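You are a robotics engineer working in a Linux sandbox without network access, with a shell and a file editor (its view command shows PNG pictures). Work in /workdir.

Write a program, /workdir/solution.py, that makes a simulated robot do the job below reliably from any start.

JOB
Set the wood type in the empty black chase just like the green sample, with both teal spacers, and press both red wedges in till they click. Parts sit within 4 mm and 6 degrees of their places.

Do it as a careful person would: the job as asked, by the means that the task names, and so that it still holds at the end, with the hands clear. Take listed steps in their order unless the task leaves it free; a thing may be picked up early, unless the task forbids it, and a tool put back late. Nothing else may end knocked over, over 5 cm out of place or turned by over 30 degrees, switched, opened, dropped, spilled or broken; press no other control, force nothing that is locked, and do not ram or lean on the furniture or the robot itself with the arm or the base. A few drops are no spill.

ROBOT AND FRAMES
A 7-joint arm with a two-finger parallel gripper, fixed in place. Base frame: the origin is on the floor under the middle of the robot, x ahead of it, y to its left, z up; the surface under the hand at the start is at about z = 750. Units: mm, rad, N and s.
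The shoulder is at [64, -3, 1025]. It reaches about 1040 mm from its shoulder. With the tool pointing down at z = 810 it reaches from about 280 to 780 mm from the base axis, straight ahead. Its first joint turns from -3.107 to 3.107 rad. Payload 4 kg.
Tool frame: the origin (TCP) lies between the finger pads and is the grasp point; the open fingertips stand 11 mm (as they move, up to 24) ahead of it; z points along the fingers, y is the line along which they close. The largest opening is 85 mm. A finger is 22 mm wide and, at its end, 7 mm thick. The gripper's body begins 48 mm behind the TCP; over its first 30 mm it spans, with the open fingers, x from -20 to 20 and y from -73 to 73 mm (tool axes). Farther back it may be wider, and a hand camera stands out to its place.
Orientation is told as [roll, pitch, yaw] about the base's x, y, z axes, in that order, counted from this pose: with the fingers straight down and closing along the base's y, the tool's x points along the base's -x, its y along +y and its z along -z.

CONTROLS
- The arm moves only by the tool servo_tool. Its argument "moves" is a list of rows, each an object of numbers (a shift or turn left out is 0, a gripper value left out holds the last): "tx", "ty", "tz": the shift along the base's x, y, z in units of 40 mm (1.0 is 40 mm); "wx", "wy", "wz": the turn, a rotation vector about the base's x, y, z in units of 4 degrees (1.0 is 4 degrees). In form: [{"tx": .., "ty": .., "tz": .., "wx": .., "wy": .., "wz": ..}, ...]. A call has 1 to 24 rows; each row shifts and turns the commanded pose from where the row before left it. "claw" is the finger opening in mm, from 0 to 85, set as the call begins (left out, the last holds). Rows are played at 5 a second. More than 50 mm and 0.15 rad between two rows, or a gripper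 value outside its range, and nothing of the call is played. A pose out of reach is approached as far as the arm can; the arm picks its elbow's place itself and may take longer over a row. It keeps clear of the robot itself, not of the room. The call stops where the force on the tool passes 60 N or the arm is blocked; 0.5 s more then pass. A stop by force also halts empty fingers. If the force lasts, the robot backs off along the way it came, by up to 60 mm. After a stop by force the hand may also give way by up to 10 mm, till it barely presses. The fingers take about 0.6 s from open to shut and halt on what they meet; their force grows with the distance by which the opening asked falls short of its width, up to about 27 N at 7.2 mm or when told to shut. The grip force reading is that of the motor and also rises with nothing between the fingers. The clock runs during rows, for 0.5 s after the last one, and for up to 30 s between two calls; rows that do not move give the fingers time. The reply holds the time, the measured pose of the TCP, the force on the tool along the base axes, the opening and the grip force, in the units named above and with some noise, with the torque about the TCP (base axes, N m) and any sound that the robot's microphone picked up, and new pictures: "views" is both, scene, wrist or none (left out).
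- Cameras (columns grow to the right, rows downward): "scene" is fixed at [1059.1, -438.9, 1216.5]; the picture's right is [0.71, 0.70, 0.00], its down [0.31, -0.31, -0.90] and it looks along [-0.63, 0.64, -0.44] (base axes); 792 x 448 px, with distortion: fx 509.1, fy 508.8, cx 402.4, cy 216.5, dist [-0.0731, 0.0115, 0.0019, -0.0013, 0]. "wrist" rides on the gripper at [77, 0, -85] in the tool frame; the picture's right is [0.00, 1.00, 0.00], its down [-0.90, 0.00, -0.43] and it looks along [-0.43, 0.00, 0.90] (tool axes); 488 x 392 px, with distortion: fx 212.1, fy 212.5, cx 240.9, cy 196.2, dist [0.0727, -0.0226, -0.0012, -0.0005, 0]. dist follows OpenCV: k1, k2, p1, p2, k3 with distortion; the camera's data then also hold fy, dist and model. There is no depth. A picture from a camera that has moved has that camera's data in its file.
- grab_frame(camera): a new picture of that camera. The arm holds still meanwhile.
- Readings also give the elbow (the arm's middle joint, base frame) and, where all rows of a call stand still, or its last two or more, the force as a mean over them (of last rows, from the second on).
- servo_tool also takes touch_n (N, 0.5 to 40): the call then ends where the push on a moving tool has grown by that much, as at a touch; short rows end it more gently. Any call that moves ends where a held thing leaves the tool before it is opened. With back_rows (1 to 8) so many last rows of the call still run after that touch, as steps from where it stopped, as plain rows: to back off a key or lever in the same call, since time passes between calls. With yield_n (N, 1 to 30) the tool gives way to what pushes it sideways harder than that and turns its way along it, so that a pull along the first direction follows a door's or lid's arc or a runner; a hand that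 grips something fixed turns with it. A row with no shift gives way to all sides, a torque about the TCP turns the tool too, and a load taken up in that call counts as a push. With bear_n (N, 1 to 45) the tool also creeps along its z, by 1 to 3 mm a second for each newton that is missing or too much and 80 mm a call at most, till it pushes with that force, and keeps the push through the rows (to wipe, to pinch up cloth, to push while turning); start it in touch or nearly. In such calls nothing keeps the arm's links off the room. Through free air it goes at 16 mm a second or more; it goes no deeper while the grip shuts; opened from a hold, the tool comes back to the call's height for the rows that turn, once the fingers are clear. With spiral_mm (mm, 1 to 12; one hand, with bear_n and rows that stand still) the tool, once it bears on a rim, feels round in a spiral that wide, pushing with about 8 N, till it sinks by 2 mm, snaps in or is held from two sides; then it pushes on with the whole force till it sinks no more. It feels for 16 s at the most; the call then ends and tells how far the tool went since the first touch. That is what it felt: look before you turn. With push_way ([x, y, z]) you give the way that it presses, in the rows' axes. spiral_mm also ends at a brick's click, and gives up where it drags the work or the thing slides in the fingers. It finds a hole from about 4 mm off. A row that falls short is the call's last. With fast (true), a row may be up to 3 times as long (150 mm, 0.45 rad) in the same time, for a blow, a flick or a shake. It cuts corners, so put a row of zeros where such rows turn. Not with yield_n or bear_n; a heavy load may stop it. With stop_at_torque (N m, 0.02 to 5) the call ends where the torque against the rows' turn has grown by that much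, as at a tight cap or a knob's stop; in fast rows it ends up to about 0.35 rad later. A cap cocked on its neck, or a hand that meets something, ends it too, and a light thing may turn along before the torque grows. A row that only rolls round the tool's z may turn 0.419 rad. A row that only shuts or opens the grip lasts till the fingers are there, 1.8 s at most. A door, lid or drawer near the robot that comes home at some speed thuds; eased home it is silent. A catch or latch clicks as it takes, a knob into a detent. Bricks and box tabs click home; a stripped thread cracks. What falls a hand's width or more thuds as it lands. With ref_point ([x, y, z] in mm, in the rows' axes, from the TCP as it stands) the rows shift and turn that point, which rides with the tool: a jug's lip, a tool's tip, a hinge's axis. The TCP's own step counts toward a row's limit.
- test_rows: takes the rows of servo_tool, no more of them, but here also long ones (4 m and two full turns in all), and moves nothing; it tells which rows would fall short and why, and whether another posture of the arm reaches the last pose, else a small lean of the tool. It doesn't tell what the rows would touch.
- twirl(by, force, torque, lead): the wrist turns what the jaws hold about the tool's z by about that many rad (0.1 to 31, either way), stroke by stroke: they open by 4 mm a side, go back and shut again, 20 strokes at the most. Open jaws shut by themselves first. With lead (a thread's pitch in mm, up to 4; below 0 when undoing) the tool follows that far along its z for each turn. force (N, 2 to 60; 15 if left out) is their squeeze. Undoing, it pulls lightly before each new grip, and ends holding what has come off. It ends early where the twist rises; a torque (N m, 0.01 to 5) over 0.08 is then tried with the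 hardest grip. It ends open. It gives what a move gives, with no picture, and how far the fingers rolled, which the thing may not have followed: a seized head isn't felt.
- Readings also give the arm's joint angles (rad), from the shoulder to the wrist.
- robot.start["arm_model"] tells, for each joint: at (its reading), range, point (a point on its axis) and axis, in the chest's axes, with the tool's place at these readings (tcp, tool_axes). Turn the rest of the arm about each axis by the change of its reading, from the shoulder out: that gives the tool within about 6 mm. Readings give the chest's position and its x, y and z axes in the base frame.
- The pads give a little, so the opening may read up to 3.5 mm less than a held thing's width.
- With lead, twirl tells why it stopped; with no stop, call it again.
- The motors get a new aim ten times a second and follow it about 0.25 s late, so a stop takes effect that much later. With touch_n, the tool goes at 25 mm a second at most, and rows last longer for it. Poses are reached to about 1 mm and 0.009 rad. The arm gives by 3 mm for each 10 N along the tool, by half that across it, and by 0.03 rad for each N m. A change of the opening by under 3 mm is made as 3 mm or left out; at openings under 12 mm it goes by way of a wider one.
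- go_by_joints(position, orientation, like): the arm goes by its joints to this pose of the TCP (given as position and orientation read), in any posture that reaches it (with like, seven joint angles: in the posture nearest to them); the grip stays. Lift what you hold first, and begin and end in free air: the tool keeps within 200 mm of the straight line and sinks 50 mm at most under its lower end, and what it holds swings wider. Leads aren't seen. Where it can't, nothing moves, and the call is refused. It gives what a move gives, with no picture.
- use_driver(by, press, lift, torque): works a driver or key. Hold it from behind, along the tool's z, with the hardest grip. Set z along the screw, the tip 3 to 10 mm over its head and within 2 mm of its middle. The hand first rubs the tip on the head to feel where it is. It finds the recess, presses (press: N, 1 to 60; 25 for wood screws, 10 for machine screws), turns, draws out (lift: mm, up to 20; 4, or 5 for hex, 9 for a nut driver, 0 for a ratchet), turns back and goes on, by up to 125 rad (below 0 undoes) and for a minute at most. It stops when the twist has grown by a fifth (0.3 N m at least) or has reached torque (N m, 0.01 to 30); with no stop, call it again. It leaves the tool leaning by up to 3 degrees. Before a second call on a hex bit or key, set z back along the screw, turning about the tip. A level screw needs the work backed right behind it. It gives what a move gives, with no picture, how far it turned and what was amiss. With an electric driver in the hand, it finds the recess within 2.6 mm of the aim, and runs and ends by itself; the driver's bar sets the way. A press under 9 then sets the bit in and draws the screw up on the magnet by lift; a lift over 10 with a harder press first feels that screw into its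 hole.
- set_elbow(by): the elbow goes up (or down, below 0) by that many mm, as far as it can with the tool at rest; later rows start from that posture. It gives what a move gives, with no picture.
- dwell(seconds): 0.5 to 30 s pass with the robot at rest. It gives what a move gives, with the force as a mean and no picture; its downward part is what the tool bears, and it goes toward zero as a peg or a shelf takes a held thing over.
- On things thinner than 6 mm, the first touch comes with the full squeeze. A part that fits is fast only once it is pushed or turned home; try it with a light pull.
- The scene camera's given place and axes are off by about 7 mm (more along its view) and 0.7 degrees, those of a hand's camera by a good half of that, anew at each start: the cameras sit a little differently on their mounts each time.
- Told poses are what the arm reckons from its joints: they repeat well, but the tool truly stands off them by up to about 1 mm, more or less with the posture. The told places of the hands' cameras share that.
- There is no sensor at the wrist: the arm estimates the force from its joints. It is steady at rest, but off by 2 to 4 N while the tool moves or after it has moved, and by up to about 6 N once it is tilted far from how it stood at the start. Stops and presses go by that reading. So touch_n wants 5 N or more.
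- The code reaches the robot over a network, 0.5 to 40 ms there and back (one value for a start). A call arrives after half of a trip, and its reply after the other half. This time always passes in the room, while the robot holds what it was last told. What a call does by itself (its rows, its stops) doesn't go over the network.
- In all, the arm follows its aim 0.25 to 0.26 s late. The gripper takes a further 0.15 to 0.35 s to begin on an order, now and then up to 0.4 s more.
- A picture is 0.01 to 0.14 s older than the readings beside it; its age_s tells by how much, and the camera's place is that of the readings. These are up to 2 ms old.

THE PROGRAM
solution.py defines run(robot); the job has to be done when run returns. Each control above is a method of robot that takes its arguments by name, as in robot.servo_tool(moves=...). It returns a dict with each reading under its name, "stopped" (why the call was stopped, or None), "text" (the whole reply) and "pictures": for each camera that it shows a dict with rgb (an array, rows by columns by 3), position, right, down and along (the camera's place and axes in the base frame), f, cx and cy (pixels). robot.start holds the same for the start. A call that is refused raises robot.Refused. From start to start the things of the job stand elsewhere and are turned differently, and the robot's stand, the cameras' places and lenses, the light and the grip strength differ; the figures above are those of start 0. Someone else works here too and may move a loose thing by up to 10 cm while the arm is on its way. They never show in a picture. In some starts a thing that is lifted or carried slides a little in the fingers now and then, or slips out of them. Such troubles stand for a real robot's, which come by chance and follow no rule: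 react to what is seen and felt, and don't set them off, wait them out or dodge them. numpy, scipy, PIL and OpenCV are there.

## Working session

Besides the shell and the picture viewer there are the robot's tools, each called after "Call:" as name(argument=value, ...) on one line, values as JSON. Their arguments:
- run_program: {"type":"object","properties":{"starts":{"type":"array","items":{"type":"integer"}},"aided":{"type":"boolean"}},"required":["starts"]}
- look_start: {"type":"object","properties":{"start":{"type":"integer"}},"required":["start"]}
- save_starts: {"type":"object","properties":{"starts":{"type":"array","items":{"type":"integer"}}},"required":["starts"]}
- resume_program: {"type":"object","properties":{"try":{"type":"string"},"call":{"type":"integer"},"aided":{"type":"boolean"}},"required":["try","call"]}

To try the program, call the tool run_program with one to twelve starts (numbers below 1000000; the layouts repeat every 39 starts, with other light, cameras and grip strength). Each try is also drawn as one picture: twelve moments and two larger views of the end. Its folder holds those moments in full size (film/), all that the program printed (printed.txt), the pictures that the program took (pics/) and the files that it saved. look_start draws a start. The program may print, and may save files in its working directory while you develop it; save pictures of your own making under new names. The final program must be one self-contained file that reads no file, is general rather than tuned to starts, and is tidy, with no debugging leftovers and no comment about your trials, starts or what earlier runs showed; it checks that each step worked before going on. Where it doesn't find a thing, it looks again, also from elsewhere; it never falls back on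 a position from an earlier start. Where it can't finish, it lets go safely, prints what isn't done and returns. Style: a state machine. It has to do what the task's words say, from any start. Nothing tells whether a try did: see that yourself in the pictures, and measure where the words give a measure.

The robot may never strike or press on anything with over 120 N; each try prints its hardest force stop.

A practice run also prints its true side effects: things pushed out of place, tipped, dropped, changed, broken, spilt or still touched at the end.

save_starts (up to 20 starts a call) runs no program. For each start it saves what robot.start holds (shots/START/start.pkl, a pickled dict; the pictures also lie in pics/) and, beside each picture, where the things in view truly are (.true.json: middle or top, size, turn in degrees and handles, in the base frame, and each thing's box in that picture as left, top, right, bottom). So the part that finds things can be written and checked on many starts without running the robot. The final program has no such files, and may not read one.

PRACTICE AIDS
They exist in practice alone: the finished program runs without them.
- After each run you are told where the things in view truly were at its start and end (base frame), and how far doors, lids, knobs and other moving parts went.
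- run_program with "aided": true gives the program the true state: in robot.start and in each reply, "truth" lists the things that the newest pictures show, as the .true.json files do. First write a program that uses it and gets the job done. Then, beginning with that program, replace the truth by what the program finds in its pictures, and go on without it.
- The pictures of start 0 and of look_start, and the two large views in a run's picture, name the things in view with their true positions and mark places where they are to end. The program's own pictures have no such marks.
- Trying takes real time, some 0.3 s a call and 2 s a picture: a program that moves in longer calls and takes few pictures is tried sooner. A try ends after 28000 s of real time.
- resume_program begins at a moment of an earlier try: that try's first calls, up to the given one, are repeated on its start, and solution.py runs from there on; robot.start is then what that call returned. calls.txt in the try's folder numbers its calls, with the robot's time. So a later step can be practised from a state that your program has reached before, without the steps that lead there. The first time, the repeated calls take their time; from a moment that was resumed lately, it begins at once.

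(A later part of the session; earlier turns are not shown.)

```bash
cd /workdir && cat mk.sh && wc -l src/*.py && cat src/head.py src/z_dbg.py src/a_geom.py src/b_model.py
```

```text
#!/bin/bash
cd /workdir; ./build.sh solution.py head z_dbg a_geom b_model c_view d_things e_arm f_find g_plan h_eyes i_job && python -c "import solution"
  159 src/a_geom.py
   47 src/b_model.py
  179 src/c_view.py
  152 src/d_things.py
  126 src/e_arm.py
  127 src/f_find.py
  180 src/g_plan.py
  186 src/h_eyes.py
   11 src/head.py
  329 src/i_job.py
   11 src/x_survey.py
   14 src/z_dbg.py
 1521 total
from collections import namedtuple
from functools import cached_property, lru_cache
from itertools import product

import cv2
import numpy as np
from numpy.linalg import inv, norm
from scipy import fft
from scipy.optimize import least_squares
from scipy.spatial import ConvexHull, cKDTree
from scipy.spatial.transform import Rotation
import pickle as _pk, time as _tm, os as _os, glob as _gl
_DBG={}
def _fmt(a):
    if isinstance(a,np.ndarray): return '['+' '.join('%.1f'%x for x in a.ravel())+']'
    if isinstance(a,(float,np.floating)): return '%.2f'%a
    return str(a)
def dbg(*a):
    with open('debug.txt','a') as f: f.write(' '.join(_fmt(x) for x in a)+'\n')
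def dbg_diff(a,b):
    return untwist(inv(a)@b)*[1,1,1,57.3,57.3,57.3]
def dbg_snap(eyes,view):
    n=_DBG['n']=_DBG.get('n',0)+1
    dbg('snap',n,'cpu',_tm.process_time())
    with open('states.pkl','ab') as f: _pk.dump((n,view.told,view.gap,eyes.mount.copy(),[(t.kind,t.pose,t.seat is not None) for t in eyes.things]),f)
# ---------------------------------------------------------------- geometry

def turn(vector):
    """Rotation matrix, or a stack of them, of a rotation vector."""
    return Rotation.from_rotvec(vector).as_matrix()


def turn_vector(matrix):
    return Rotation.from_matrix(matrix).as_rotvec()


def frame(position=(0, 0, 0), rotation=None):
    pose = np.eye(4)
    pose[:3, 3] = position
    if rotation is not None:
        pose[:3, :3] = rotation
    return pose


def shift(x=0.0, y=0.0, z=0.0):
    return frame((x, y, z))


def spin(x=0.0, y=0.0, z=0.0):
    return frame(rotation=turn([x, y, z]))


def twist(vector):
    """Pose, or a stack of poses, of [shift, rotation vector]."""
    vector = np.asarray(vector, float)
    pose = np.zeros(vector.shape[:-1] + (4, 4))
    pose[..., :3, :3] = turn(vector[..., 3:])
    pose[..., :3, 3] = vector[..., :3]
    pose[..., 3, 3] = 1
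    return pose


def untwist(pose):
    return np.r_[pose[:3, 3], turn_vector(pose[:3, :3])]


def carry(pose, points):
    """Points of a frame as seen from its parent; pose may be a stack."""
    return points @ np.swapaxes(pose[..., :3, :3], -1, -2) + (
        pose[..., None, :3, 3] if pose.ndim > 2 else pose[:3, 3])


def unit(vectors):
    return vectors / np.maximum(norm(vectors, axis=-1, keepdims=True), 1e-9)


def wrap(angle):
    return (angle + np.pi) % (2 * np.pi) - np.pi


def heading(pose):
    return np.arctan2(pose[1, 0], pose[0, 0])


def nearest_axis(vector):
    """The signed coordinate axis that lies nearest to a vector."""
    return np.sign(vector) * (np.arange(3) == np.abs(vector).argmax())


def turn_onto(a, b):
    """The shortest turn, as a vector, that takes one unit vector onto another."""
    return unit(np.cross(a, b)) * np.arccos(np.clip(a @ b, -1, 1))


def grid(*axes):
    return np.stack(np.meshgrid(*axes, indexing="ij"), -1).reshape(-1, len(axes))


def span(half, step):
    count = int(round(half / step))
    return np.arange(-count, count + 1) * step


class Solid:
    """A convex prism: an outline in two axes, drawn out along the third."""

    def __init__(self, outline, low, high, axis=2):
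        outline = np.array(outline, float)
        near, far = (np.insert(outline, axis, end, axis=1) for end in (low, high))
        self.corners = np.vstack([near, far])
        self.lines = loop(near) + loop(far) + list(zip(near, far))
        self.planes = np.unique(ConvexHull(self.corners).equations.round(6), axis=0)

    def depth(self, points):
        """How far the points lie inside; below zero outside."""
        return -(points @ self.planes[:, :3].T + self.planes[:, 3]).max(-1)

    def skin(self, step, inset=1.0):
        """Points on the faces, away from the edges."""
        low, high = self.corners.min(0), self.corners.max(0)
        points = []
        for axis in range(3):
            axes = [np.linspace(a + inset, b - inset, int((b - a) / step) + 2)
                    for a, b in zip(low, high)]
            axes[axis] = [low[axis], high[axis]]
            points.append(grid(*axes))
        points = np.vstack(points)
        return points[self.depth(points) > -0.3]

    def crossing(self, points, ways, margin):
        """After how many ways from each point its line enters and leaves the widened solid."""
        start = points @ self.planes[:, :3].T + self.planes[:, 3] - margin
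        rate = ways @ self.planes[:, :3].T
        rate[np.abs(rate) < 1e-9] = 1e-9
        cross = -start / rate
        return np.where(rate < 0, cross, -np.inf).max(-1), np.where(rate > 0, cross, np.inf).min(-1)

    def hides(self, points, eye, margin):
        enter, leave = self.crossing(points, eye - points, margin)
        return np.maximum(enter, 0) < np.minimum(leave, 1)


def loop(points):
    return list(zip(points, np.roll(points, -1, 0)))


def box(x0, x1, y0, y1, z0, z1):
    return Solid([(x0, y0), (x1, y0), (x1, y1), (x0, y1)], z0, z1)


def level(outline, z):
    return loop(np.insert(np.array(outline, float), 2, z, axis=1))


def sample_lines(lines, step):
    """Points along the lines, with each one's direction and its line's number."""
    points, ways, numbers = [], [], []
    for number, (a, b) in enumerate(lines):
        count = max(1, int(round(norm(b - a) / step)))
        points += [a + (b - a) * (k + 0.5) / count for k in range(count)]
        ways += [unit(b - a)] * count
        numbers += [number] * count
    return np.array(points), np.array(ways), np.array(numbers)


class Shape:
    """A rigid thing: the solids that fill it, and the edges and paints that show in pictures."""

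    def __init__(self, solids, lines, step, swatches):
        self.solids, self.bulk, self.swatches = solids, solids, swatches
        self.points, self.ways, self.numbers = sample_lines(lines, step)
        self.corners = np.vstack([solid.corners for solid in solids])
        self.size = np.ptp(self.corners, axis=0)
        self.middle = (self.corners.max(0) + self.corners.min(0)) / 2
        self.inked = np.zeros(len(self.points), bool)

    def outline(self, pose):
        return carry(pose, np.vstack([solid.corners for solid in self.bulk]))

    def edges(self, pose, eye):
        """The edge points in the base frame; ink runs down the sides that face the eye."""
        outward = np.cross(self.ways, [0, 0, 1])
        facing = ((carry(inv(pose), eye) - self.points) * outward).sum(1) > 0
        return carry(pose, self.points - np.outer(self.inked & facing, [0, 0, 1.3]))
# ---------------------------------------------------------------- the hand

UP = np.array([0.0, 0.0, 1.0])
DOWN = np.diag([-1.0, 1.0, -1.0, 1.0])      # the tool's axes with the fingers straight down
ROW_UNITS = np.array([40.0] * 3 + [np.radians(4)] * 3)
LATTICE = turn([0, 0, np.pi / 4])           # the arm stands at whole millimetres along these axes
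CAMERA = frame((77, 0, -85), Rotation.from_matrix(np.array(
    [[0, 1, 0], [-0.903, 0, -0.43], [-0.43, 0, 0.903]]).T).as_matrix())
NUDGE_SIZES = np.array([0.1] * 3 + [0.001] * 3)
NUDGES = twist(np.diag(NUDGE_SIZES))


def fingertip(gap):
    """How far the fingertips stand ahead of the TCP at an opening."""
    return 11 + 55.4 * (np.sqrt(1 - (gap / 114.3 - 0.085) ** 2) - 0.752)


@lru_cache(maxsize=None)
def _finger_solids(gap):
    half, tip = gap / 2, fingertip(gap)
    solids = [box(-20, 20, -44, 44, -105, -48)]
    for side in (-1, 1):
        solids += [
            box(-11, 11, side * half, side * (half + 7), tip - 38, tip),
            box(-8, 8, side * (half + 7), side * (half + 13), tip - 38, tip - 6),
            Solid([(side * y, z) for y, z in ((half + 1, tip - 42), (half + 12, tip - 37), (half + 33, tip - 43),
                                             (0.15 * gap + 64, tip - 108), (5, -80))], -20, 20, axis=0)]
    return solids


def finger_solids(gap):
    return _finger_solids(round(gap))


HAND_BULK = [box(-20, 20, -44, 44, -105, -48), box(-57, -20, -17, 17, -121, -83),
             Solid([(53, -103), (91, -85), (101, -108), (63, -126)], -22, 22, axis=1),
             box(-48, 83, -48, 48, -200, -140)]


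@lru_cache(maxsize=None)
def hand_points(gap):
    """Points on the hand, and how high above the table each has to stay."""
    fingers, bulk = (np.vstack([np.vstack([sample_lines(solid.lines, step)[0], solid.corners])
                                for solid in solids])
                     for solids, step in ((finger_solids(gap)[1:], 3.5), (HAND_BULK, 8.0)))
    points = np.vstack([fingers, bulk])
    return points, np.interp(fingertip(gap) - points[:, 2], [12, 60], [1.0, 22.0])
```

```bash
cd /workdir && cat src/c_view.py src/d_things.py src/e_arm.py
```

```text
# ---------------------------------------------------------------- pictures

class View:
    """One picture of the hand camera, with the pose it was taken from."""

    def __init__(self, picture, gap, mount):
        self.image = np.asarray(picture["rgb"], np.float32)
        axes = np.array([picture["right"], picture["down"], picture["along"]], float).T
        self.told = frame(picture["position"], Rotation.from_matrix(axes).as_matrix())
        self.tool = self.told @ inv(CAMERA)
        self.focal = np.array([picture["f"], picture.get("fy", picture["f"])], float)
        self.centre = np.array([picture["cx"], picture["cy"]], float)
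        self.dist = np.array(picture.get("dist", [0] * 5), float)
        self.gap = gap
        self.mount = mount

    @property
    def pose(self):
        return self.told @ self.mount

    @property
    def eye(self):
        return self.pose[:3, 3]

    def project(self, points):
        local = carry(inv(self.pose), points)
        flat = local[..., :2] / np.maximum(local[..., 2:], 1.0)
        x, y = flat[..., 0].clip(-1.8, 1.8), flat[..., 1].clip(-1.5, 1.5)
        k1, k2, p1, p2, k3 = self.dist
        r2 = np.minimum(x * x + y * y, 2.6)
        gain = 1 + r2 * (k1 + r2 * (k2 + r2 * k3))
        return np.stack([x * gain + 2 * p1 * x * y + p2 * (r2 + 2 * x * x),
                         y * gain + p1 * (r2 + 2 * y * y) + 2 * p2 * x * y],
                        -1) * self.focal + self.centre

    def pixels(self, spots, source=None, mode=cv2.INTER_CUBIC):
        spots = spots.astype(np.float32)
        return cv2.remap(self.image if source is None else source, spots[..., 0], spots[..., 1],
                         mode, borderMode=cv2.BORDER_REPLICATE)

    @cached_property
    def clear(self):
        """Mask of the pixels that the hand leaves free."""
        mask = np.zeros(self.image.shape[:2], np.uint8)
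        mask[3:-3, 3:-3] = 1
        for solid in finger_solids(self.gap):
            points = sample_lines(solid.lines, 6.0)[0]
            points = carry(self.tool, np.vstack([points, solid.corners]))
            spots = self.project(points[carry(inv(self.pose), points)[:, 2] > 15])
            cv2.fillConvexPoly(mask, cv2.convexHull(spots.round().astype(np.int32)), 0)
        return mask

    def look_up(self, table, spots):
        columns = np.rint(spots[..., 0]).astype(int).clip(0, table.shape[1] - 1)
        rows = np.rint(spots[..., 1]).astype(int).clip(0, table.shape[0] - 1)
        return table[rows, columns]

    def sees(self, points, blockers=()):
        """Which points are in the picture, hidden neither by the hand nor by (shape, pose)s."""
        spots = self.project(points)
        height, width = self.image.shape[:2]
        seen = ((spots > 4) & (spots < [width - 5, height - 5])).all(-1)
        groups = [(finger_solids(self.gap), self.tool, 1.2)]
        groups += [(shape.solids, pose, -0.05) for shape, pose in blockers]
        for solids, pose, margin in groups:
            back = inv(pose)
            local, eye = carry(back, points), carry(back, self.eye)
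            for solid in solids:
                seen[seen] = ~solid.hides(local[seen], eye, margin)
        return seen

    @cached_property
    def slopes(self):
        """Direction of the colour edges, of length 1 where they are strong."""
        smooth = cv2.GaussianBlur(self.image, (0, 0), 0.9)
        dx, dy = (cv2.Sobel(smooth, -1, *order) / 8 for order in ((1, 0), (0, 1)))
        xx, xy, yy = (dx * dx).sum(2), (dx * dy).sum(2), (dy * dy).sum(2)
        angle = 0.5 * np.arctan2(2 * xy, xx - yy)
        power = np.hypot(2 * xy, xx - yy)
        strength = power / (power + 36) * self.clear
        return np.dstack([np.cos(angle), np.sin(angle)]) * strength[..., None]

    @lru_cache(maxsize=4)
    def flat(self, height, x, y, half, step):
        """The picture laid on a level plane: the cells, their colours, and their edges.

        An edge is given as a vector at twice its normal's angle, of length 1 where it is strong.
        """
        axis = span(half, step)
        cells = grid(x + axis, y + axis, [height]).reshape(len(axis), len(axis), 3)
        spots = self.project(cells)
        blur = 0.3 + 0.3 * step * self.focal[0] / (self.eye[2] - height)
        colours = self.pixels(spots, cv2.GaussianBlur(self.image, (0, 0), blur))
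        dy, dx = (cv2.Sobel(np.log(colours.clip(0) + 30), -1, *order) / 8 for order in ((1, 0), (0, 1)))
        field = np.dstack([(dx * dx - dy * dy).sum(2), 2 * (dx * dy).sum(2)])
        seen = cv2.erode(self.look_up(self.clear, spots), np.ones((5, 5)))
        field *= (seen / (norm(field, axis=2) + 0.008))[..., None]
        return cells, colours, cv2.GaussianBlur(field, (0, 0), 0.5)

    def normals(self, points, ways):
        spots = self.project(points)
        along = unit(self.project(points + 0.5 * ways) - spots)
        return spots, along[..., ::-1] * [1, -1]

    def edges_near(self, spots, normals, reach):
        """Offset of the nearest strong edge along each normal, and its contrast."""
        steps = span(reach + 1, 0.5)
        line = spots[:, None] + steps[:, None] * normals[:, None]
        along = (normals[:, ::-1] * [1, -1])[:, None]
        profile = sum(self.pixels(line + k * along) for k in (-1, 0, 1)) / 3
        slope = norm(profile[:, 2:] - profile[:, :-2], axis=2)
        left, mid, right = slope[:, :-2], slope[:, 1:-1], slope[:, 2:]
        worth = np.where((mid >= left) & (mid > right), np.sqrt(mid), 0)
        worth = worth * np.exp(-0.5 * (steps[2:-2] / reach) ** 2)
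        best = np.arange(len(spots)), worth.argmax(1)
        bend = np.minimum(left[best] - 2 * mid[best] + right[best], -1e-6)
        offset = steps[2:-2][best[1]] + 0.25 * (left[best] - right[best]) / bend
        found = worth[best] > 0
        return np.where(found, offset, 0), np.where(found, mid[best], 0)


Fit = namedtuple("Fit", "pose support count spread")


def edge_matches(view, shape, pose, blockers, reach):
    """The shape's visible edge points, matched to the edges of the picture."""
    points = shape.edges(pose, view.eye)
    chosen = np.flatnonzero(view.sees(points, [(shape, pose), *blockers]))
    if len(chosen) < 4:
        return None
    spots, normals = view.normals(points[chosen], shape.ways[chosen] @ pose[:3, :3].T)
    offset, contrast = view.edges_near(spots, normals, reach)
    weight = (contrast ** 2 / (contrast ** 2 + 12 ** 2)) * (contrast > 4)
    a, b = cKDTree(spots).query_pairs(4.0, output_type="ndarray").T
    apart = np.abs(((spots[a] - spots[b]) * normals[a]).sum(1))
    crowded = ((shape.numbers[chosen[a]] != shape.numbers[chosen[b]]) & (apart > 0.6)
               & (apart < 2.6) & (np.abs((normals[a] * normals[b]).sum(1)) > 0.97))
    weight[np.r_[a[crowded], b[crowded]]] *= 0.15
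    return points[chosen], normals, offset, weight


def fit(shape, pose, views, doubt, blockers=(), reaches=(3, 2, 1.5, 1.2), anchor=None, axes=None):
    """Move a shape till its edges lie on those in the pictures.

    doubt holds six standard deviations (shifts, turns) about the anchor pose, along the axes
    of the frame `axes`: by default the base's axes at the shape's middle.
    """
    anchor = pose if anchor is None else anchor
    axes = frame(carry(anchor, shape.middle)) if axes is None else axes
    back = inv(axes)
    prior = np.diag(1 / np.array(doubt, float) ** 2)
    for reach in reaches:
        rows, gaps, weights = [np.zeros((0, 6))], [np.zeros(0)], [np.zeros(0)]
        for view in views:
            matches = edge_matches(view, shape, pose, blockers, reach)
            if matches is not None:
                points, normals, offset, weight = matches
                moved = view.project(carry(axes @ NUDGES @ back, points)) - view.project(points)
                rows.append((moved * normals).sum(2).T / NUDGE_SIZES)
                gaps.append(offset)
                weights.append(weight)
        rows, gaps, weights = np.vstack(rows), np.concatenate(gaps), np.concatenate(weights)
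        drift = untwist(back @ pose @ inv(anchor) @ axes)
        step = np.zeros(6)
        for softness in (0.6, 0.4, 0.3, 0.3):
            trust = weights / (1 + ((gaps - rows @ step) / (softness * reach)) ** 2) ** 2 / 0.5 ** 2
            normal = rows.T @ (rows * trust[:, None]) + prior
            step = np.linalg.solve(normal, rows.T @ (trust * gaps) - prior @ drift)
        pose = axes @ twist(step) @ back @ pose
    hits = (np.abs(gaps - rows @ step) < 0.7) & (weights > 0.02)
    return Fit(pose, hits.mean() if len(hits) else 0.0, len(hits), np.sqrt(np.diag(inv(normal))))


def edge_score(view, shape, poses, seen):
    """For each of a stack of poses, how well the edge points `seen` lie on the picture's edges."""
    ways = shape.ways[seen] @ np.swapaxes(poses[:, :3, :3], 1, 2)
    spots, normals = view.normals(carry(poses, shape.points[seen]), ways)
    slopes = view.look_up(view.slopes, spots)
    return ((slopes * normals).sum(2) ** 4 / np.maximum((slopes ** 2).sum(2), 1e-3) ** 1.5).sum(1)
# ---------------------------------------------------------------- the things of the job

TABLE = 750.0
BED, RIM = 5.0, 17.0                    # heights in the chase
END, BACK, LEDGE, FRONT = 105.3, 35.3, -25.1, -34.5
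POCKETS, POCKET_HALF = (-55.0, 55.0), 20.7
BODY, FACE = 20.0, 23.2                 # heights of a letter's block and of its face
DEPTH = 42.0

# Middle and half width of each paint's hue in degrees, its least and its greatest saturation.
PAINTS = {"red": (358, 14, 0.3, 1), "teal": (183, 19, 0.28, 1), "green": (145, 27, 0.2, 1),
          "wood": (40, 24, 0.17, 1), "ink": (0, 180, 0, 0.5), "iron": (0, 180, 0, 0.45),
          "steel": (0, 180, 0, 0.35), "table": (27, 22, 0.12, 1)}

# Width of each letter's block and the outlines of its mirrored face.
GLYPHS = {
    "S": (23.8, "-.5,18.4 -6,17 -8.4,13.7 -9.4,9.3 -4.9,8.3 -3.4,11.8 .1,13 3,11.7 3.8,7.8 1.9,4.8 "
                "-5.9,1.8 -9,-1.3 -10.3,-7.3 -9,-13.8 -5.2,-17.4 -.4,-18.3 4.4,-17.4 8,-14.1 "
                "9.8,-8.5 5.2,-7.2 3.4,-11.3 -.9,-12.6 -4.4,-11.3 -5.5,-7.3 -3.4,-3.7 5,-.5 "
                "7.9,2.8 8.8,8.1 7.9,13.7 4.7,17.2"),
    "N": (30.3, "13.2,18 5.7,18 -7.4,-8.9 -7.4,18 -13.2,18 -13.2,-18 -5.7,-18 7.4,8.9 7.4,-18 "
                "13.2,-18"),
    "E": (20.9, "-8.1,18 -8.1,12.1 4,12.1 4,3.2 -7.2,3.2 -7.2,-2.7 4,-2.7 4,-12.1 -8.6,-12.1 "
                "-8.6,-18 8.5,-18 8.5,18"),
    "D": (27.8, "12,18.1 1.5,18.2 -4.4,16.9 -8.9,12.9 -11.2,6.9 -11.8,0 -11,-6.9 -8.7,-12.6 "
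                "-4.5,-17 1.4,-18 12,-18; 6.3,-12.1 1.5,-12.2 -2.8,-10.6 -5.1,-6.3 -6.1,0 "
                "-5.4,6.5 -2.9,10.7 1.7,12.2 6.3,12.3"),
    "R": (25.9, "11.1,18 -1.8,18 -6.4,16.6 -9.2,12.6 -9.8,6.5 -8.5,.6 -4.7,-3.2 -10.8,-18 -5,-18 "
                ".4,-4.5 6.1,-4.5 6.1,-18 11.1,-18; 6.1,1.7 -1.2,1.6 -3.7,3 -4.8,6.8 -3.9,10.7 "
                "-.9,12.1 6.1,12.2"),
    "A": (32.0, "3.7,18 -3.7,18 -14.1,-18 -8,-18 -5.3,-9 5.3,-9 8,-18 14.1,-18; "
                "0,10.6 4.1,-3.1 -4.1,-3.1"),
    "G": (29.0, "-1,18.5 -6.9,16.6 -10.5,13.2 -12.2,8.8 -7.3,6.8 -5.1,10.7 -.8,12.2 3.6,11.1 "
                "6.1,6.8 7.1,0 6.1,-7.2 3.4,-11.1 -1.4,-12.5 -7.5,-10.2 -7.5,-4.6 -1.4,-4.6 -1.4,1 "
                "-12.7,1 -12.7,-12.5 -7.3,-17 -.3,-18.5 6.1,-16.8 10.8,-11.4 12.4,-3.6 12.5,3.7 "
                "10.3,11.9 5.8,17"),
}


def glyph_outlines(letter):
    return [np.array([pair.split(",") for pair in text.split()], float)
            for text in GLYPHS[letter][1].split(";")]


def letter_shape(letter):
    half = GLYPHS[letter][0] / 2
    body = box(-half, half, -DEPTH / 2, DEPTH / 2, 0, BODY)
    face = [line for outline in glyph_outlines(letter) for line in level(outline, FACE)]
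    spots = grid(span(half - 1.5, 1.0), span(DEPTH / 2 - 1.5, 1.0))
    outline, *holes = (points.astype(np.float32) for points in glyph_outlines(letter))
    inside = np.array([min([cv2.pointPolygonTest(outline, tuple(spot), True)]
                           + [-cv2.pointPolygonTest(hole, tuple(spot), True) for hole in holes])
                       for spot in spots])
    shape = Shape([body], face + body.lines, 1.5,
                  [("ink", np.insert(spots[inside > 1.2], 2, FACE, axis=1)),
                   ("wood", np.insert(spots[inside < -2.0], 2, BODY + 1, axis=1))])
    shape.inked = shape.numbers < len(face)
    shape.bulk = [body, box(1.5 - half, half - 1.5, -18.5, 18.5, BODY, FACE)]
    return shape


def spacer_shape(length, width, step):
    body = box(-length / 2, length / 2, -width / 2, width / 2, 0, BODY)
    return Shape([body], body.lines, step, [("teal", body.skin(4.0))])


def wedge_shape():
    """A wedge standing on its thin edge."""
    body = Solid([(-3.7, 0), (3.7, 0), (5.75, 10), (5.75, 22.8), (-5.75, 22.8), (-5.75, 10)],
                 -19.87, 19.87, axis=0)
    return Shape([body], [(a, b) for a, b in body.lines if not a[2] == b[2] == 10 or a[0] == b[0]], 1.2,
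                 [("red", body.skin(3.0))])


def chase_shape(filled):
    """The empty chase or the filled sample, with x along it and the wedge pockets towards -y."""
    far, side = 121.1, 51.0
    a, b = POCKETS[1] - POCKET_HALF, POCKETS[1] + POCKET_HALF
    right = [(END, BACK), (END, LEDGE), (b, LEDGE), (b, FRONT), (a, FRONT), (a, LEDGE)]
    inner = right + [(-x, y) for x, y in reversed(right)]
    rails = [(-far, far, BACK, side), (-far, far, -side, FRONT), (-a, a, -side, LEDGE),
             (END, far, -side, side), (-far, -END, -side, side),
             (b, far, -side, LEDGE), (-far, -b, -side, LEDGE)]
    outer = [(-far, -side), (far, -side), (far, side), (-far, side)]
    solids, lines = [box(*rail, 0, RIM - 0.2) for rail in rails], level(outer, RIM - 0.2)
    tops = np.vstack([grid(span(110, 5), [-43], [RIM]), grid([-113, 113], span(40, 5), [RIM])])
    if filled:
        lines += level([(-END, LEDGE), (END, LEDGE), (END, BACK), (-END, BACK)], RIM - 0.2)[1::2]
        shape = Shape(solids + [box(-55, 55, BACK, side, RIM, 53)], lines, 3.0,
                      [("green", tops), ("teal", grid(span(95, 5), [-14.2], [BED + BODY])),
                       ("red", grid(np.r_[-66:-43:4, 44:67:4], [-29, -27], [28]))])
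        shape.bulk = [box(-far, far, -side, side, 0, 32), box(-60, 60, 20, side + 15, 0, 58)]
        return shape
    return Shape(solids, lines + level(inner, RIM - 0.2) + level(inner, BED + 0.3), 3.0,
                 [("iron", tops), ("steel", grid(span(90, 10), span(15, 7), [BED]))])


SHAPES = {letter: letter_shape(letter) for letter in GLYPHS}
SHAPES.update(block=spacer_shape(17.7, DEPTH, 1.5), stick=spacer_shape(208.8, 13.8, 2.5),
              wedge=wedge_shape(), chase=chase_shape(False), sample=chase_shape(True))



def resting(shape, up):
    """Pose of a shape that lies on the plane z = 0, over the origin, with this axis of its own up."""
    pose = frame(rotation=turn(turn_onto(up, UP) if up[2] > -0.5 else [np.pi, 0, 0]))
    pose = pose @ frame(-shape.middle)
    return shift(z=-shape.outline(pose)[:, 2].min()) @ pose


def up_axis(pose):
    return nearest_axis(pose[2, :3])


def tilt(pose):
    return np.arccos(min(np.abs(pose[2, :3]).max(), 1))


def levelled(shape, pose, floor):
    """The nearest pose in which the shape lies flat on the floor."""
    middle = frame(carry(pose, shape.middle))
    pose = middle @ spin(*turn_onto(pose[:3, :3] @ up_axis(pose), UP)) @ inv(middle) @ pose
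    return shift(z=floor - shape.outline(pose)[:, 2].min()) @ pose


class Thing:
    """A thing on the table, and what is known of it."""

    def __init__(self, kind):
        self.kind, self.shape = kind, SHAPES[kind]
        self.pose = None        # where it was last seen
        self.up = np.eye(3)[1 if kind == "wedge" else 2]    # which of its axes points up
        self.goal = None        # where it is to end, in the chase's frame
        self.seat = None        # where it sits in the chase, once it is set
        self.tries = 0

    @property
    def middle(self):
        return carry(self.pose, self.shape.middle)

    @property
    def body(self):
        return self.shape, self.pose

    def alike(self, pose):
        """The poses that cannot be told from this one."""
        both_ways = self.kind in ("N", "block", "stick", "wedge")
        return [pose, pose @ spin(z=np.pi)] if both_ways else [pose]

    def covers(self, point, margin):
        return (np.abs(carry(inv(self.pose), point) - self.shape.middle)
                < self.shape.size / 2 + margin).all()
# ---------------------------------------------------------------- the arm

class Trouble(Exception):
    """A step did not go as planned."""


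class Arm:
    """Moves the tool through poses, and keeps the latest readings."""

    def __init__(self, robot):
        self.robot = robot
        self.read(robot.start)
        self.aim = self.gap
        model = robot.start["arm_model"]
        joints = np.array(model["point"], float)
        self.shoulder = (np.r_[joints[0, :2], joints[1, 2]] @ np.array(robot.start["chest axes"])
                         + robot.start["chest position"])
        self.upper, self.fore = norm(joints[3] - joints[1]), norm(joints[5] - joints[3])
        self.hand = norm(model["tcp"] - joints[5])

    def read(self, reply):
        rotation = Rotation.from_euler("xyz", reply["orientation"]).as_matrix()
        self.pose = frame(reply["position"], rotation) @ DOWN
        self.gap = reply["finger_gap"]
        self.force = np.array(reply.get("mean force", reply["contact_force"]), float)
        self.joints = np.array(reply["joint angles"])
        self.stopped = reply["stopped"]
        self.clicked = any(word in str(reply.get("heard")) for word in ("snap", "click"))
        if self.stopped or reply.get('heard'): dbg('REPLY', self.stopped, reply.get('heard'), 't', reply['time'], self.pose[:3, 3], self.gap)  #DBG

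    def azimuth(self, point):
        return np.arctan2(point[1] - self.shoulder[1], point[0] - self.shoulder[0])

    def compose(self, position, lean, roll):
        """Tool pose; at a roll of zero the camera is on the side away from the robot."""
        yaw = self.azimuth(position) + roll - np.pi
        return frame(position, turn(lean) @ turn([0, 0, yaw])) @ DOWN

    def decompose(self, pose):
        """Position, lean and roll of a tool pose."""
        lean = turn_onto(-UP, pose[:3, 2])
        yaw = heading(spin(*-lean) @ pose @ DOWN)
        return pose[:3, 3], lean, wrap(yaw - self.azimuth(pose[:3, 3]) + np.pi)

    def strain(self, pose):
        """Zero for an easy pose, up to 1 near the arm's limits, and more beyond them."""
        wrist = pose[:3, 3] - self.hand * pose[:3, 2] - self.shoulder
        distance, ahead = norm(wrist), unit(wrist)
        cosine = min((self.upper ** 2 + distance ** 2 - self.fore ** 2)
                     / (2 * self.upper * distance), 1)
        side = unit(np.cross(UP, ahead))
        elbow = self.upper * (cosine * ahead + np.sqrt(1 - cosine ** 2) * np.cross(ahead, side))
        forearm = unit(wrist - elbow)
        hinge = unit(np.cross(forearm, pose[:3, 2]))
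        bend, swing, roll = np.arccos(np.clip(
            [forearm @ pose[:3, 2], side @ hinge, -hinge @ pose[:3, 1]], -1, 1))
        roll = max(roll, abs(self.decompose(pose)[2]))
        return max(0, 1 - (self.upper + self.fore - 7 - distance) / 25, (300 - distance) / 40,
                   (bend - 1.7) / 0.25, (0.45 - bend) / 0.25, (swing - 1.1) / 0.4,
                   (roll - 2.3) / 0.5)

    def raised(self, pose, height):
        """The pose at this height of the TCP or above, drawn in where that is beyond reach."""
        pose = shift(z=max(0, height - pose[2, 3])) @ pose
        wrist = pose[:3, 3] - self.hand * pose[:3, 2] - self.shoulder
        spare = np.sqrt((self.upper + self.fore - 6) ** 2 - wrist[2] ** 2) - norm(wrist[:2])
        return shift(*unit(wrist[:2]) * min(spare, 0)) @ pose

    def call(self, rows, **options):
        self.aim = options.get("claw", self.aim)
        for first in range(0, len(rows), 24):
            moves = [dict(zip(("tx", "ty", "tz", "wx", "wy", "wz"), (row / ROW_UNITS).tolist()))
                     for row in rows[first:first + 24]]
            self.read(self.robot.servo_tool(moves=moves, **options))
            if self.stopped:
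                break

    def rows(self, targets, step):
        """Rows through the targets, each moved to the nearest place where the arm can stand."""
        rows, last = [], self.pose
        for target in targets:
            steps = np.rint(LATTICE.T @ (target[:3, 3] - self.pose[:3, 3]))
            target = frame(self.pose[:3, 3] + LATTICE @ steps, target[:3, :3])
            ends = self.decompose(last), self.decompose(target)
            way, lean, roll = (norm(b - a) for a, b in zip(*ends))
            count = int(max(way / step, (lean + roll + way / 300) / min(0.13, step / 80))) + 1
            for part in np.arange(1, count + 1) / count:
                pose = self.compose(*(a + (b - a) * part for a, b in zip(*ends)))
                rows.append(np.r_[pose[:3, 3] - last[:3, 3],
                                  turn_vector(pose[:3, :3] @ last[:3, :3].T)])
                last = pose
            rows += [np.zeros(6)] * 2
        return rows

    def move(self, *targets, step=35.0, **options):
        self.call(self.rows(targets, step), **options)
        if self.stopped or norm(self.pose[:3, 3] - targets[-1][:3, 3]) > 12:
            raise Trouble(f"the arm did not get there ({self.stopped})")

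    def travel(self, target, height, **options):
        """Go up to a height of the TCP, across, and down to the target."""
        stops = [self.raised(pose, height) for pose in (self.pose, target) if pose[2, 3] < height - 2]
        self.move(*stops, target, **options)

    def feel(self, *targets, step=4.0, push=6.0):
        """Move gently; tells whether a touch ended the move."""
        self.call(self.rows(targets, step), touch_n=push)
        touched = bool(self.stopped)
        if touched:
            self.call([np.zeros(6)])
        return touched

    def rise(self, height, step=12.0):
        """Go straight up till the TCP is at least that high."""
        if height > self.pose[2, 3] + 0.5:
            self.call(self.rows([self.raised(self.pose, height)], step))

    def set_gap(self, gap):
        self.call([np.zeros(6)] * 3, claw=float(gap))

    def lift_elbow(self):
        if abs(self.joints[2]) > 0.6:
            self.read(self.robot.set_elbow(by=200))

    def picture(self):
        return self.robot.grab_frame(camera="wrist")["pictures"]["wrist"]
```

```bash
cd /workdir && cat src/f_find.py src/g_plan.py
```

```text
# ---------------------------------------------------------------- finding things

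def paint(colours, name):
    """Which of the colours are of the named paint."""
    hue, depth, _ = np.moveaxis(cv2.cvtColor(colours.clip(0, 255) / 255, cv2.COLOR_RGB2HSV), -1, 0)
    middle, width, least, most = PAINTS[name]
    return (np.abs((hue - middle + 180) % 360 - 180) <= width) & (depth >= least) & (depth <= most)


def likeness(view, shape, pose, blockers=()):
    """From 0 to 1, how well the picture's colours match those of a shape at this pose."""
    shares, tones = [], {}
    for name, points in shape.swatches:
        points = carry(pose, points)
        seen = view.sees(points, [(shape, pose), *blockers]) & (points[:, 2] > points[:, 2].max() - 0.9 - 0.03 * shape.size.max())
        if seen.sum() >= 6:
            colours = view.pixels(view.project(points[seen])[None], mode=cv2.INTER_LINEAR)
            tones[name] = colours[0, :, 0]
            shares.append(paint(colours, name).mean())
    for dark, light in (("ink", "wood"), ("iron", "steel")):
        if dark in tones and light in tones:
            shares.append((1.15 * tones[dark][:, None] < tones[light]).mean() ** 2)
    return min(shares, default=0.0)


def support(view, shape, pose, blockers):
    """The share of the shape's visible edges that the picture shows."""
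    return fit(shape, pose, [view], [0.7, 0.7, 0.7, 0.002, 0.002, 0.002], blockers, (1.5, 1.2)).support


def scan(view, shape, rest, floor, centre, half):
    """Yield (score, pose) for the places on a level floor where the shape's top edges show best."""
    points, ways = carry(rest, shape.points), shape.ways @ rest[:3, :3].T
    top = (points[:, 2] > points[:, 2].max() - 2.5) & (np.abs(ways[:, 2]) < 0.3)
    points, angles = points[top], np.arctan2(ways[top, 1], ways[top, 0])
    radius = norm(points[:, :2], axis=1).max()
    step = 2.0 if radius < 50 else 3.5
    cells, colours, field = view.flat(round(floor + points[:, 2].max(), 1), *centre[:2], half, step)
    gate = norm(field, axis=2) > 0.1
    if shape.swatches[0][0] in ("red", "teal", "green"):
        gate &= cv2.blur(paint(colours, shape.swatches[0][0]) * 1.0, (5, 5)) > 0.15
    field = (field[..., 0] + 1j * field[..., 1]) * gate
    if np.abs(field).sum() < 15:
        return
    size = [fft.next_fast_len(len(field) + int(radius / step))] * 2
    spectrum = fft.fft2(field.astype(np.complex64), size)
    yaws = np.linspace(0, 2 * np.pi, int(np.pi * radius / step) + 1, endpoint=False)
    scores = np.zeros(yaws.shape + field.shape, np.float32)
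    for yaw, score in zip(yaws, scores):
        kernel = np.zeros(size, np.complex64)
        places = np.rint(carry(spin(z=yaw), points)[:, :2] / step).astype(int)
        np.add.at(kernel, tuple(-places.T), -np.exp(-2j * (angles + yaw)) / len(points))
        score[:] = fft.ifft2(spectrum * fft.fft2(kernel)).real[:len(field), :len(field)]
    best = scores.max(0)
    for _ in range(14):
        i, j = np.unravel_index(best.argmax(), best.shape)
        if best[i, j] > 0.2:
            yield best[i, j], shift(*cells[i, j, :2], floor) @ spin(z=yaws[scores[:, i, j].argmax()]) @ rest
        best[norm(cells - cells[i, j], axis=2) < 0.8 * radius] = 0


def half_turn(shape, pose):
    """The pose turned by 180 degrees about the vertical through the shape's middle."""
    middle = frame(carry(pose, shape.middle))
    return middle @ spin(z=np.pi) @ inv(middle) @ pose


def sightings(view, kind, rest, floor, centre, half, doubt):
    """Yield (worth, kind, pose) for what looks like a thing of that kind."""
    shape = SHAPES[kind]
    for score, pose in scan(view, shape, rest, floor, centre, half):
        rivals = []
        for start in (pose, half_turn(shape, pose)):
            if likeness(view, shape, start) > 0.3:
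                found = fit(shape, start, [view], doubt, reaches=(3, 2, 1.2))
                rivals.append((found.support * likeness(view, shape, found.pose), found.pose))
        if rivals:
            quality, pose = max(rivals, key=lambda rival: rival[0])
            yield np.sqrt(score) * quality, kind, pose


def search(shape, pose, views, doubt, blockers=(), axes=None, tries=3000):
    """Like fit, for a pose that may be off by all of its doubt."""
    axes = frame(carry(pose, shape.middle)) if axes is None else axes
    seen = [np.flatnonzero(view.sees(carry(pose, shape.points), [(shape, pose), *blockers]))
            for view in views]
    seen = [chosen[::len(chosen) // 100 + 1] for chosen in seen]
    dice = np.random.default_rng(0)
    steps = np.vstack([np.zeros(6), dice.uniform(-1, 1, (tries, 6)) * doubt])
    for scale in (0.2, 0.08, 0.0):
        poses = axes @ twist(steps) @ inv(axes) @ pose
        scores = np.concatenate([
            sum(edge_score(view, shape, some, chosen) for view, chosen in zip(views, seen))
            for some in np.array_split(poses, len(poses) // 2000 + 1)])
        best = np.argsort(-scores)[:12]
        steps = np.vstack([steps[best], np.repeat(steps[best], 60, axis=0)
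                           + dice.normal(size=(720, 6)) * doubt * scale])
    fits = [fit(shape, start, views, doubt, blockers, anchor=pose, axes=axes)
            for start in (pose, poses[best[0]], poses[best[5]])]
    return max(fits, key=lambda found: found.support)


def calibrate(shape, pose, views, mount):
    """Correct the camera's mount from views of a thing on the table, and return its pose."""
    matches = []
    for view in views:
        found = search(shape, pose, [view], [12, 12, 9, 0.015, 0.015, 0.06], tries=8000)
        if found.support > 0.5:
            points, normals, offset, weight = edge_matches(view, shape, found.pose, (), 1.2)
            matches.append((view, carry(inv(found.pose), points), normals, np.sqrt(weight),
                            view.project(points) + normals * offset[:, None]))
    if len(matches) < max(4, len(views) - 2):
        return None

    def misses(x):
        mount[:] = twist(x[:6])
        moved = pose @ shift(*x[6:8]) @ spin(z=x[8])
        return np.concatenate([
            ((view.project(carry(moved, points)) - spots) * normals).sum(1) * weight
            for view, points, normals, weight, spots in matches])

    x = least_squares(misses, np.zeros(9), x_scale="jac").x
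    x = least_squares(misses, x, x_scale="jac", loss="cauchy", f_scale=0.7).x
    if np.median(np.abs(misses(x))) > 1.0:
        mount[:] = np.eye(4)
        return None
    return pose @ shift(*x[6:8]) @ spin(z=x[8])
# ---------------------------------------------------------------- planning

HOVER = 36.0                # a held part's foot stays this high above the table on its way
GRIP_DEPTHS = {"stick": 5.5, "wedge": 8.0}
DROPS = {"stick": 10.6, "wedge": 9.0}

# hold: the tool's pose in the part's frame; pick: the same before the jaws square the part up.
Grasp = namedtuple("Grasp", "cost hold pick width")
Plan = namedtuple("Plan", "cost grasp opening target final")


def grip_frames(shape, up):
    """Yield the jaws' axis, their width and a tool frame at the middle of the part's foot."""
    for axis in np.flatnonzero((up == 0) & (shape.size < 60)):
        for closing in (np.eye(3)[axis], -np.eye(3)[axis]):
            foot = shape.middle - up * shape.size / 2
            yield axis, shape.size[axis], frame(foot, np.array([np.cross(up, closing), closing, -up]).T)


def plain_grasps(part, sways):
    """Grasps from above, leaning about the jaws' axis and, by the sways, across it."""
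    up = up_axis(part.pose)
    height = np.abs(up) @ part.shape.size
    lowest = height - min(GRIP_DEPTHS.get(part.kind, 8.5), height - 3)
    for axis, width, foot in grip_frames(part.shape, up):
        length = np.abs(foot[:3, 0]) @ part.shape.size
        offsets = (10, 0, -10, 30, -30) if length > 100 else (0, 2.2, -2.2, 4, -4, 6.5, -6.5)
        for lean, offset, sway in product(span(0.45, 0.09), offsets, sways):
            tips = foot @ shift(offset, 0, -lowest - 11 * abs(np.sin(lean))) @ spin(y=lean)
            centred = offsets[0] + 8 * np.sin(lean)
            cost = 3 * abs(lean) + 8 * abs(sway) + 0.5 * abs(offset - centred) / length ** 0.7
            back = shift(z=-fingertip(width))
            yield axis, Grasp(cost, tips @ back, tips @ spin(x=sway) @ back, width)


def flip_grasps(part):
    """Yield grasps that lean half way to another face, with the axis that is up after the flip."""
    up = up_axis(part.pose)
    for _, width, foot in grip_frames(part.shape, up):
        length, height = np.abs(foot[:3, [0, 2]].T) @ part.shape.size
        for side, lean in product((1, -1), (0.87, 0.785, 0.7)):
            next_up = side * foot[:3, 0]
            if next_up[2] > 0.5 or up[2] < -0.5:
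                along = max(2 + 11 * np.cos(lean) - length / 2, length / 2 - 16)
                high = max(2 + 11 * np.sin(lean), height - 14)
                hold = (foot @ shift(side * along, 0, -high) @ spin(y=-side * lean)
                        @ shift(z=-fingertip(width)))
                yield next_up, Grasp(0.0, hold, hold, width)


class Planner:
    """Chooses grasps and resting places that the arm can reach and the hand has room for."""

    def __init__(self, arm, things):
        self.arm, self.things = arm, things
        self.corners = np.zeros((0, 2))
        self.spots = []

    def extend(self, part):
        """The area that the job's things have covered is known to hold nothing tall."""
        self.corners = np.vstack([self.corners, part.shape.outline(part.pose)[:, :2]])
        hull = ConvexHull(self.corners)
        self.corners, self.fence = self.corners[hull.vertices], hull.equations

    def outside(self, points):
        return (points[..., :2] @ self.fence[:, :2].T + self.fence[:, 2]).max(-1)

    def others(self, part):
        return [thing for thing in self.things if thing is not part and thing.pose is not None]

    def headroom(self, tool, gaps, part, margin):
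        """How far the hand could sink before it nears the table or a thing other than the part."""
        points, heights = map(np.concatenate, zip(*(hand_points(round(gap)) for gap in gaps)))
        points = carry(tool, points)
        heights = np.maximum(heights, (self.outside(points) - 25).clip(0, 85))
        room = (points[:, 2] - TABLE - heights).min()
        points = points[points[:, 2] < TABLE + 75]
        for thing in self.others(part):
            near = norm(points[:, :2] - thing.middle[:2], axis=1) < norm(thing.shape.size) / 2 + 15
            if near.any():
                local = carry(inv(thing.pose), points[near])
                for solid in thing.shape.bulk:
                    enter, leave = solid.crossing(local, thing.pose[2, :3], margin)
                    room = min(room, -leave[enter < leave].max(initial=-np.inf))
        return room

    def strain(self, tool):
        return max(self.arm.strain(tool), self.arm.strain(shift(z=HOVER) @ tool))

    def opening(self, part, grasp):
        """The widest opening with which the jaws get round the part, if any."""
        tool = part.pose @ grasp.pick
        for spare, margin in ((16, 2.5), (11, 2.0), (7, 1.5), (5, 1.0)):
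            if self.headroom(tool, (grasp.width + spare, grasp.width), part, margin) >= 0:
                return grasp.width + spare
        return None

    def drop(self, part, grasp, target):
        """How high above the target the part has to be let go for the hand to stay clear."""
        return max(0, -self.headroom(target @ grasp.hold, (grasp.width, grasp.width + 7), part, 1.0))

    def best(self, part, options, final, greatest_drop):
        """The cheapest workable plan among (cost, grasp, target)s."""
        best, openings, strains = None, {}, {}
        for cost, grasp, target in sorted(options, key=lambda option: option[0]):
            if best and best.cost < cost + 0.01:
                break
            if id(grasp) not in strains:
                strains[id(grasp)] = self.strain(part.pose @ grasp.pick)
            if strains[id(grasp)] > 1 or (strain := self.strain(target @ grasp.hold)) > 1:
                continue
            if id(grasp) not in openings:
                openings[id(grasp)] = self.opening(part, grasp)
            opening = openings[id(grasp)]
            if opening and (drop := self.drop(part, grasp, target)) <= greatest_drop:
                cost += (0.5 * (strain + strains[id(grasp)]) + 0.03 * (grasp.width + 16 - opening)
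                         + 0.15 * max(0, drop - greatest_drop + 2))
                if not best or cost < best.cost:
                    best = Plan(cost, grasp, opening, target, final)
        return best

    def direct(self, part, goal):
        """A plan that takes an upright part straight to its goal."""
        across = 0 if part.kind == "wedge" else 1
        options = [(grasp.cost, grasp, target) for axis, grasp in plain_grasps(part, [0])
                   for target in part.alike(goal) if axis == across]
        return self.best(part, options, True, DROPS.get(part.kind, 3.5))

    def places(self, part, up):
        """Yield (cost, pose) for free places where the part may lie with that axis up."""
        rest = resting(part.shape, up)
        taken = cKDTree(np.vstack([carry(thing.pose, thing.shape.points)[:, :2]
                                   for thing in self.others(part)]))
        room = np.minimum(taken.query(self.spots)[0], 20 - self.outside(self.spots))
        radius = norm(self.spots - self.arm.shoulder[:2], axis=1)
        cost = (np.abs(radius - 520) / 150 + norm(self.spots - part.middle[:2], axis=1) / 600
                - np.minimum(room, 110) / 30)
        for _ in range(4):
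            spot, least = self.spots[cost.argmin()], cost.min()
            cost[norm(self.spots - spot, axis=1) < 50] = np.inf
            for yaw in np.arange(24) * np.pi / 12:
                pose = shift(*spot, TABLE) @ spin(z=yaw) @ rest
                outline = carry(pose, part.shape.points)[:, :2]
                if taken.query(outline)[0].min() > 18 and self.outside(outline).max() < 5:
                    yield least, pose

    def flip(self, part):
        """A plan that turns a part onto another face."""
        return self.best(part, [(cost, grasp, target) for up, grasp in flip_grasps(part)
                                for cost, target in self.places(part, up)], False, 0.5)

    def put_down(self, part, grasp):
        """A plan that takes the part, as it lies in the jaws, to a free place on the table."""
        plans = [Plan(cost + self.strain(target @ grasp.hold) + self.drop(part, grasp, target),
                      grasp, None, target, False) for cost, target in self.places(part, part.up)]
        return min(plans, key=lambda plan: plan.cost, default=None)

    def restage(self, part, goal):
        """A plan that moves a part to a place from which the next step can be taken."""
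        places, start = list(self.places(part, up_axis(part.pose))), part.pose
        grasps = [grasp for _, grasp in plain_grasps(part, span(0.24, 0.12))
                  if self.strain(part.pose @ grasp.pick) <= 1]
        for _ in range(12):
            plan = self.best(part, [(cost + grasp.cost, grasp, target) for grasp in grasps
                                    for cost, target in places], False, 0.5)
            if plan is None:
                return None
            part.pose = plan.target
            onward = self.next_step(part, goal)
            part.pose = start
            if onward:
                return plan
            places = [place for place in places if place[1] is not plan.target]
        return plan

    def next_step(self, part, goal):
        return self.direct(part, goal) if up_axis(part.pose)[2] > 0.5 else self.flip(part)

    def plan(self, part, goal):
        return self.next_step(part, goal) or self.restage(part, goal)
```

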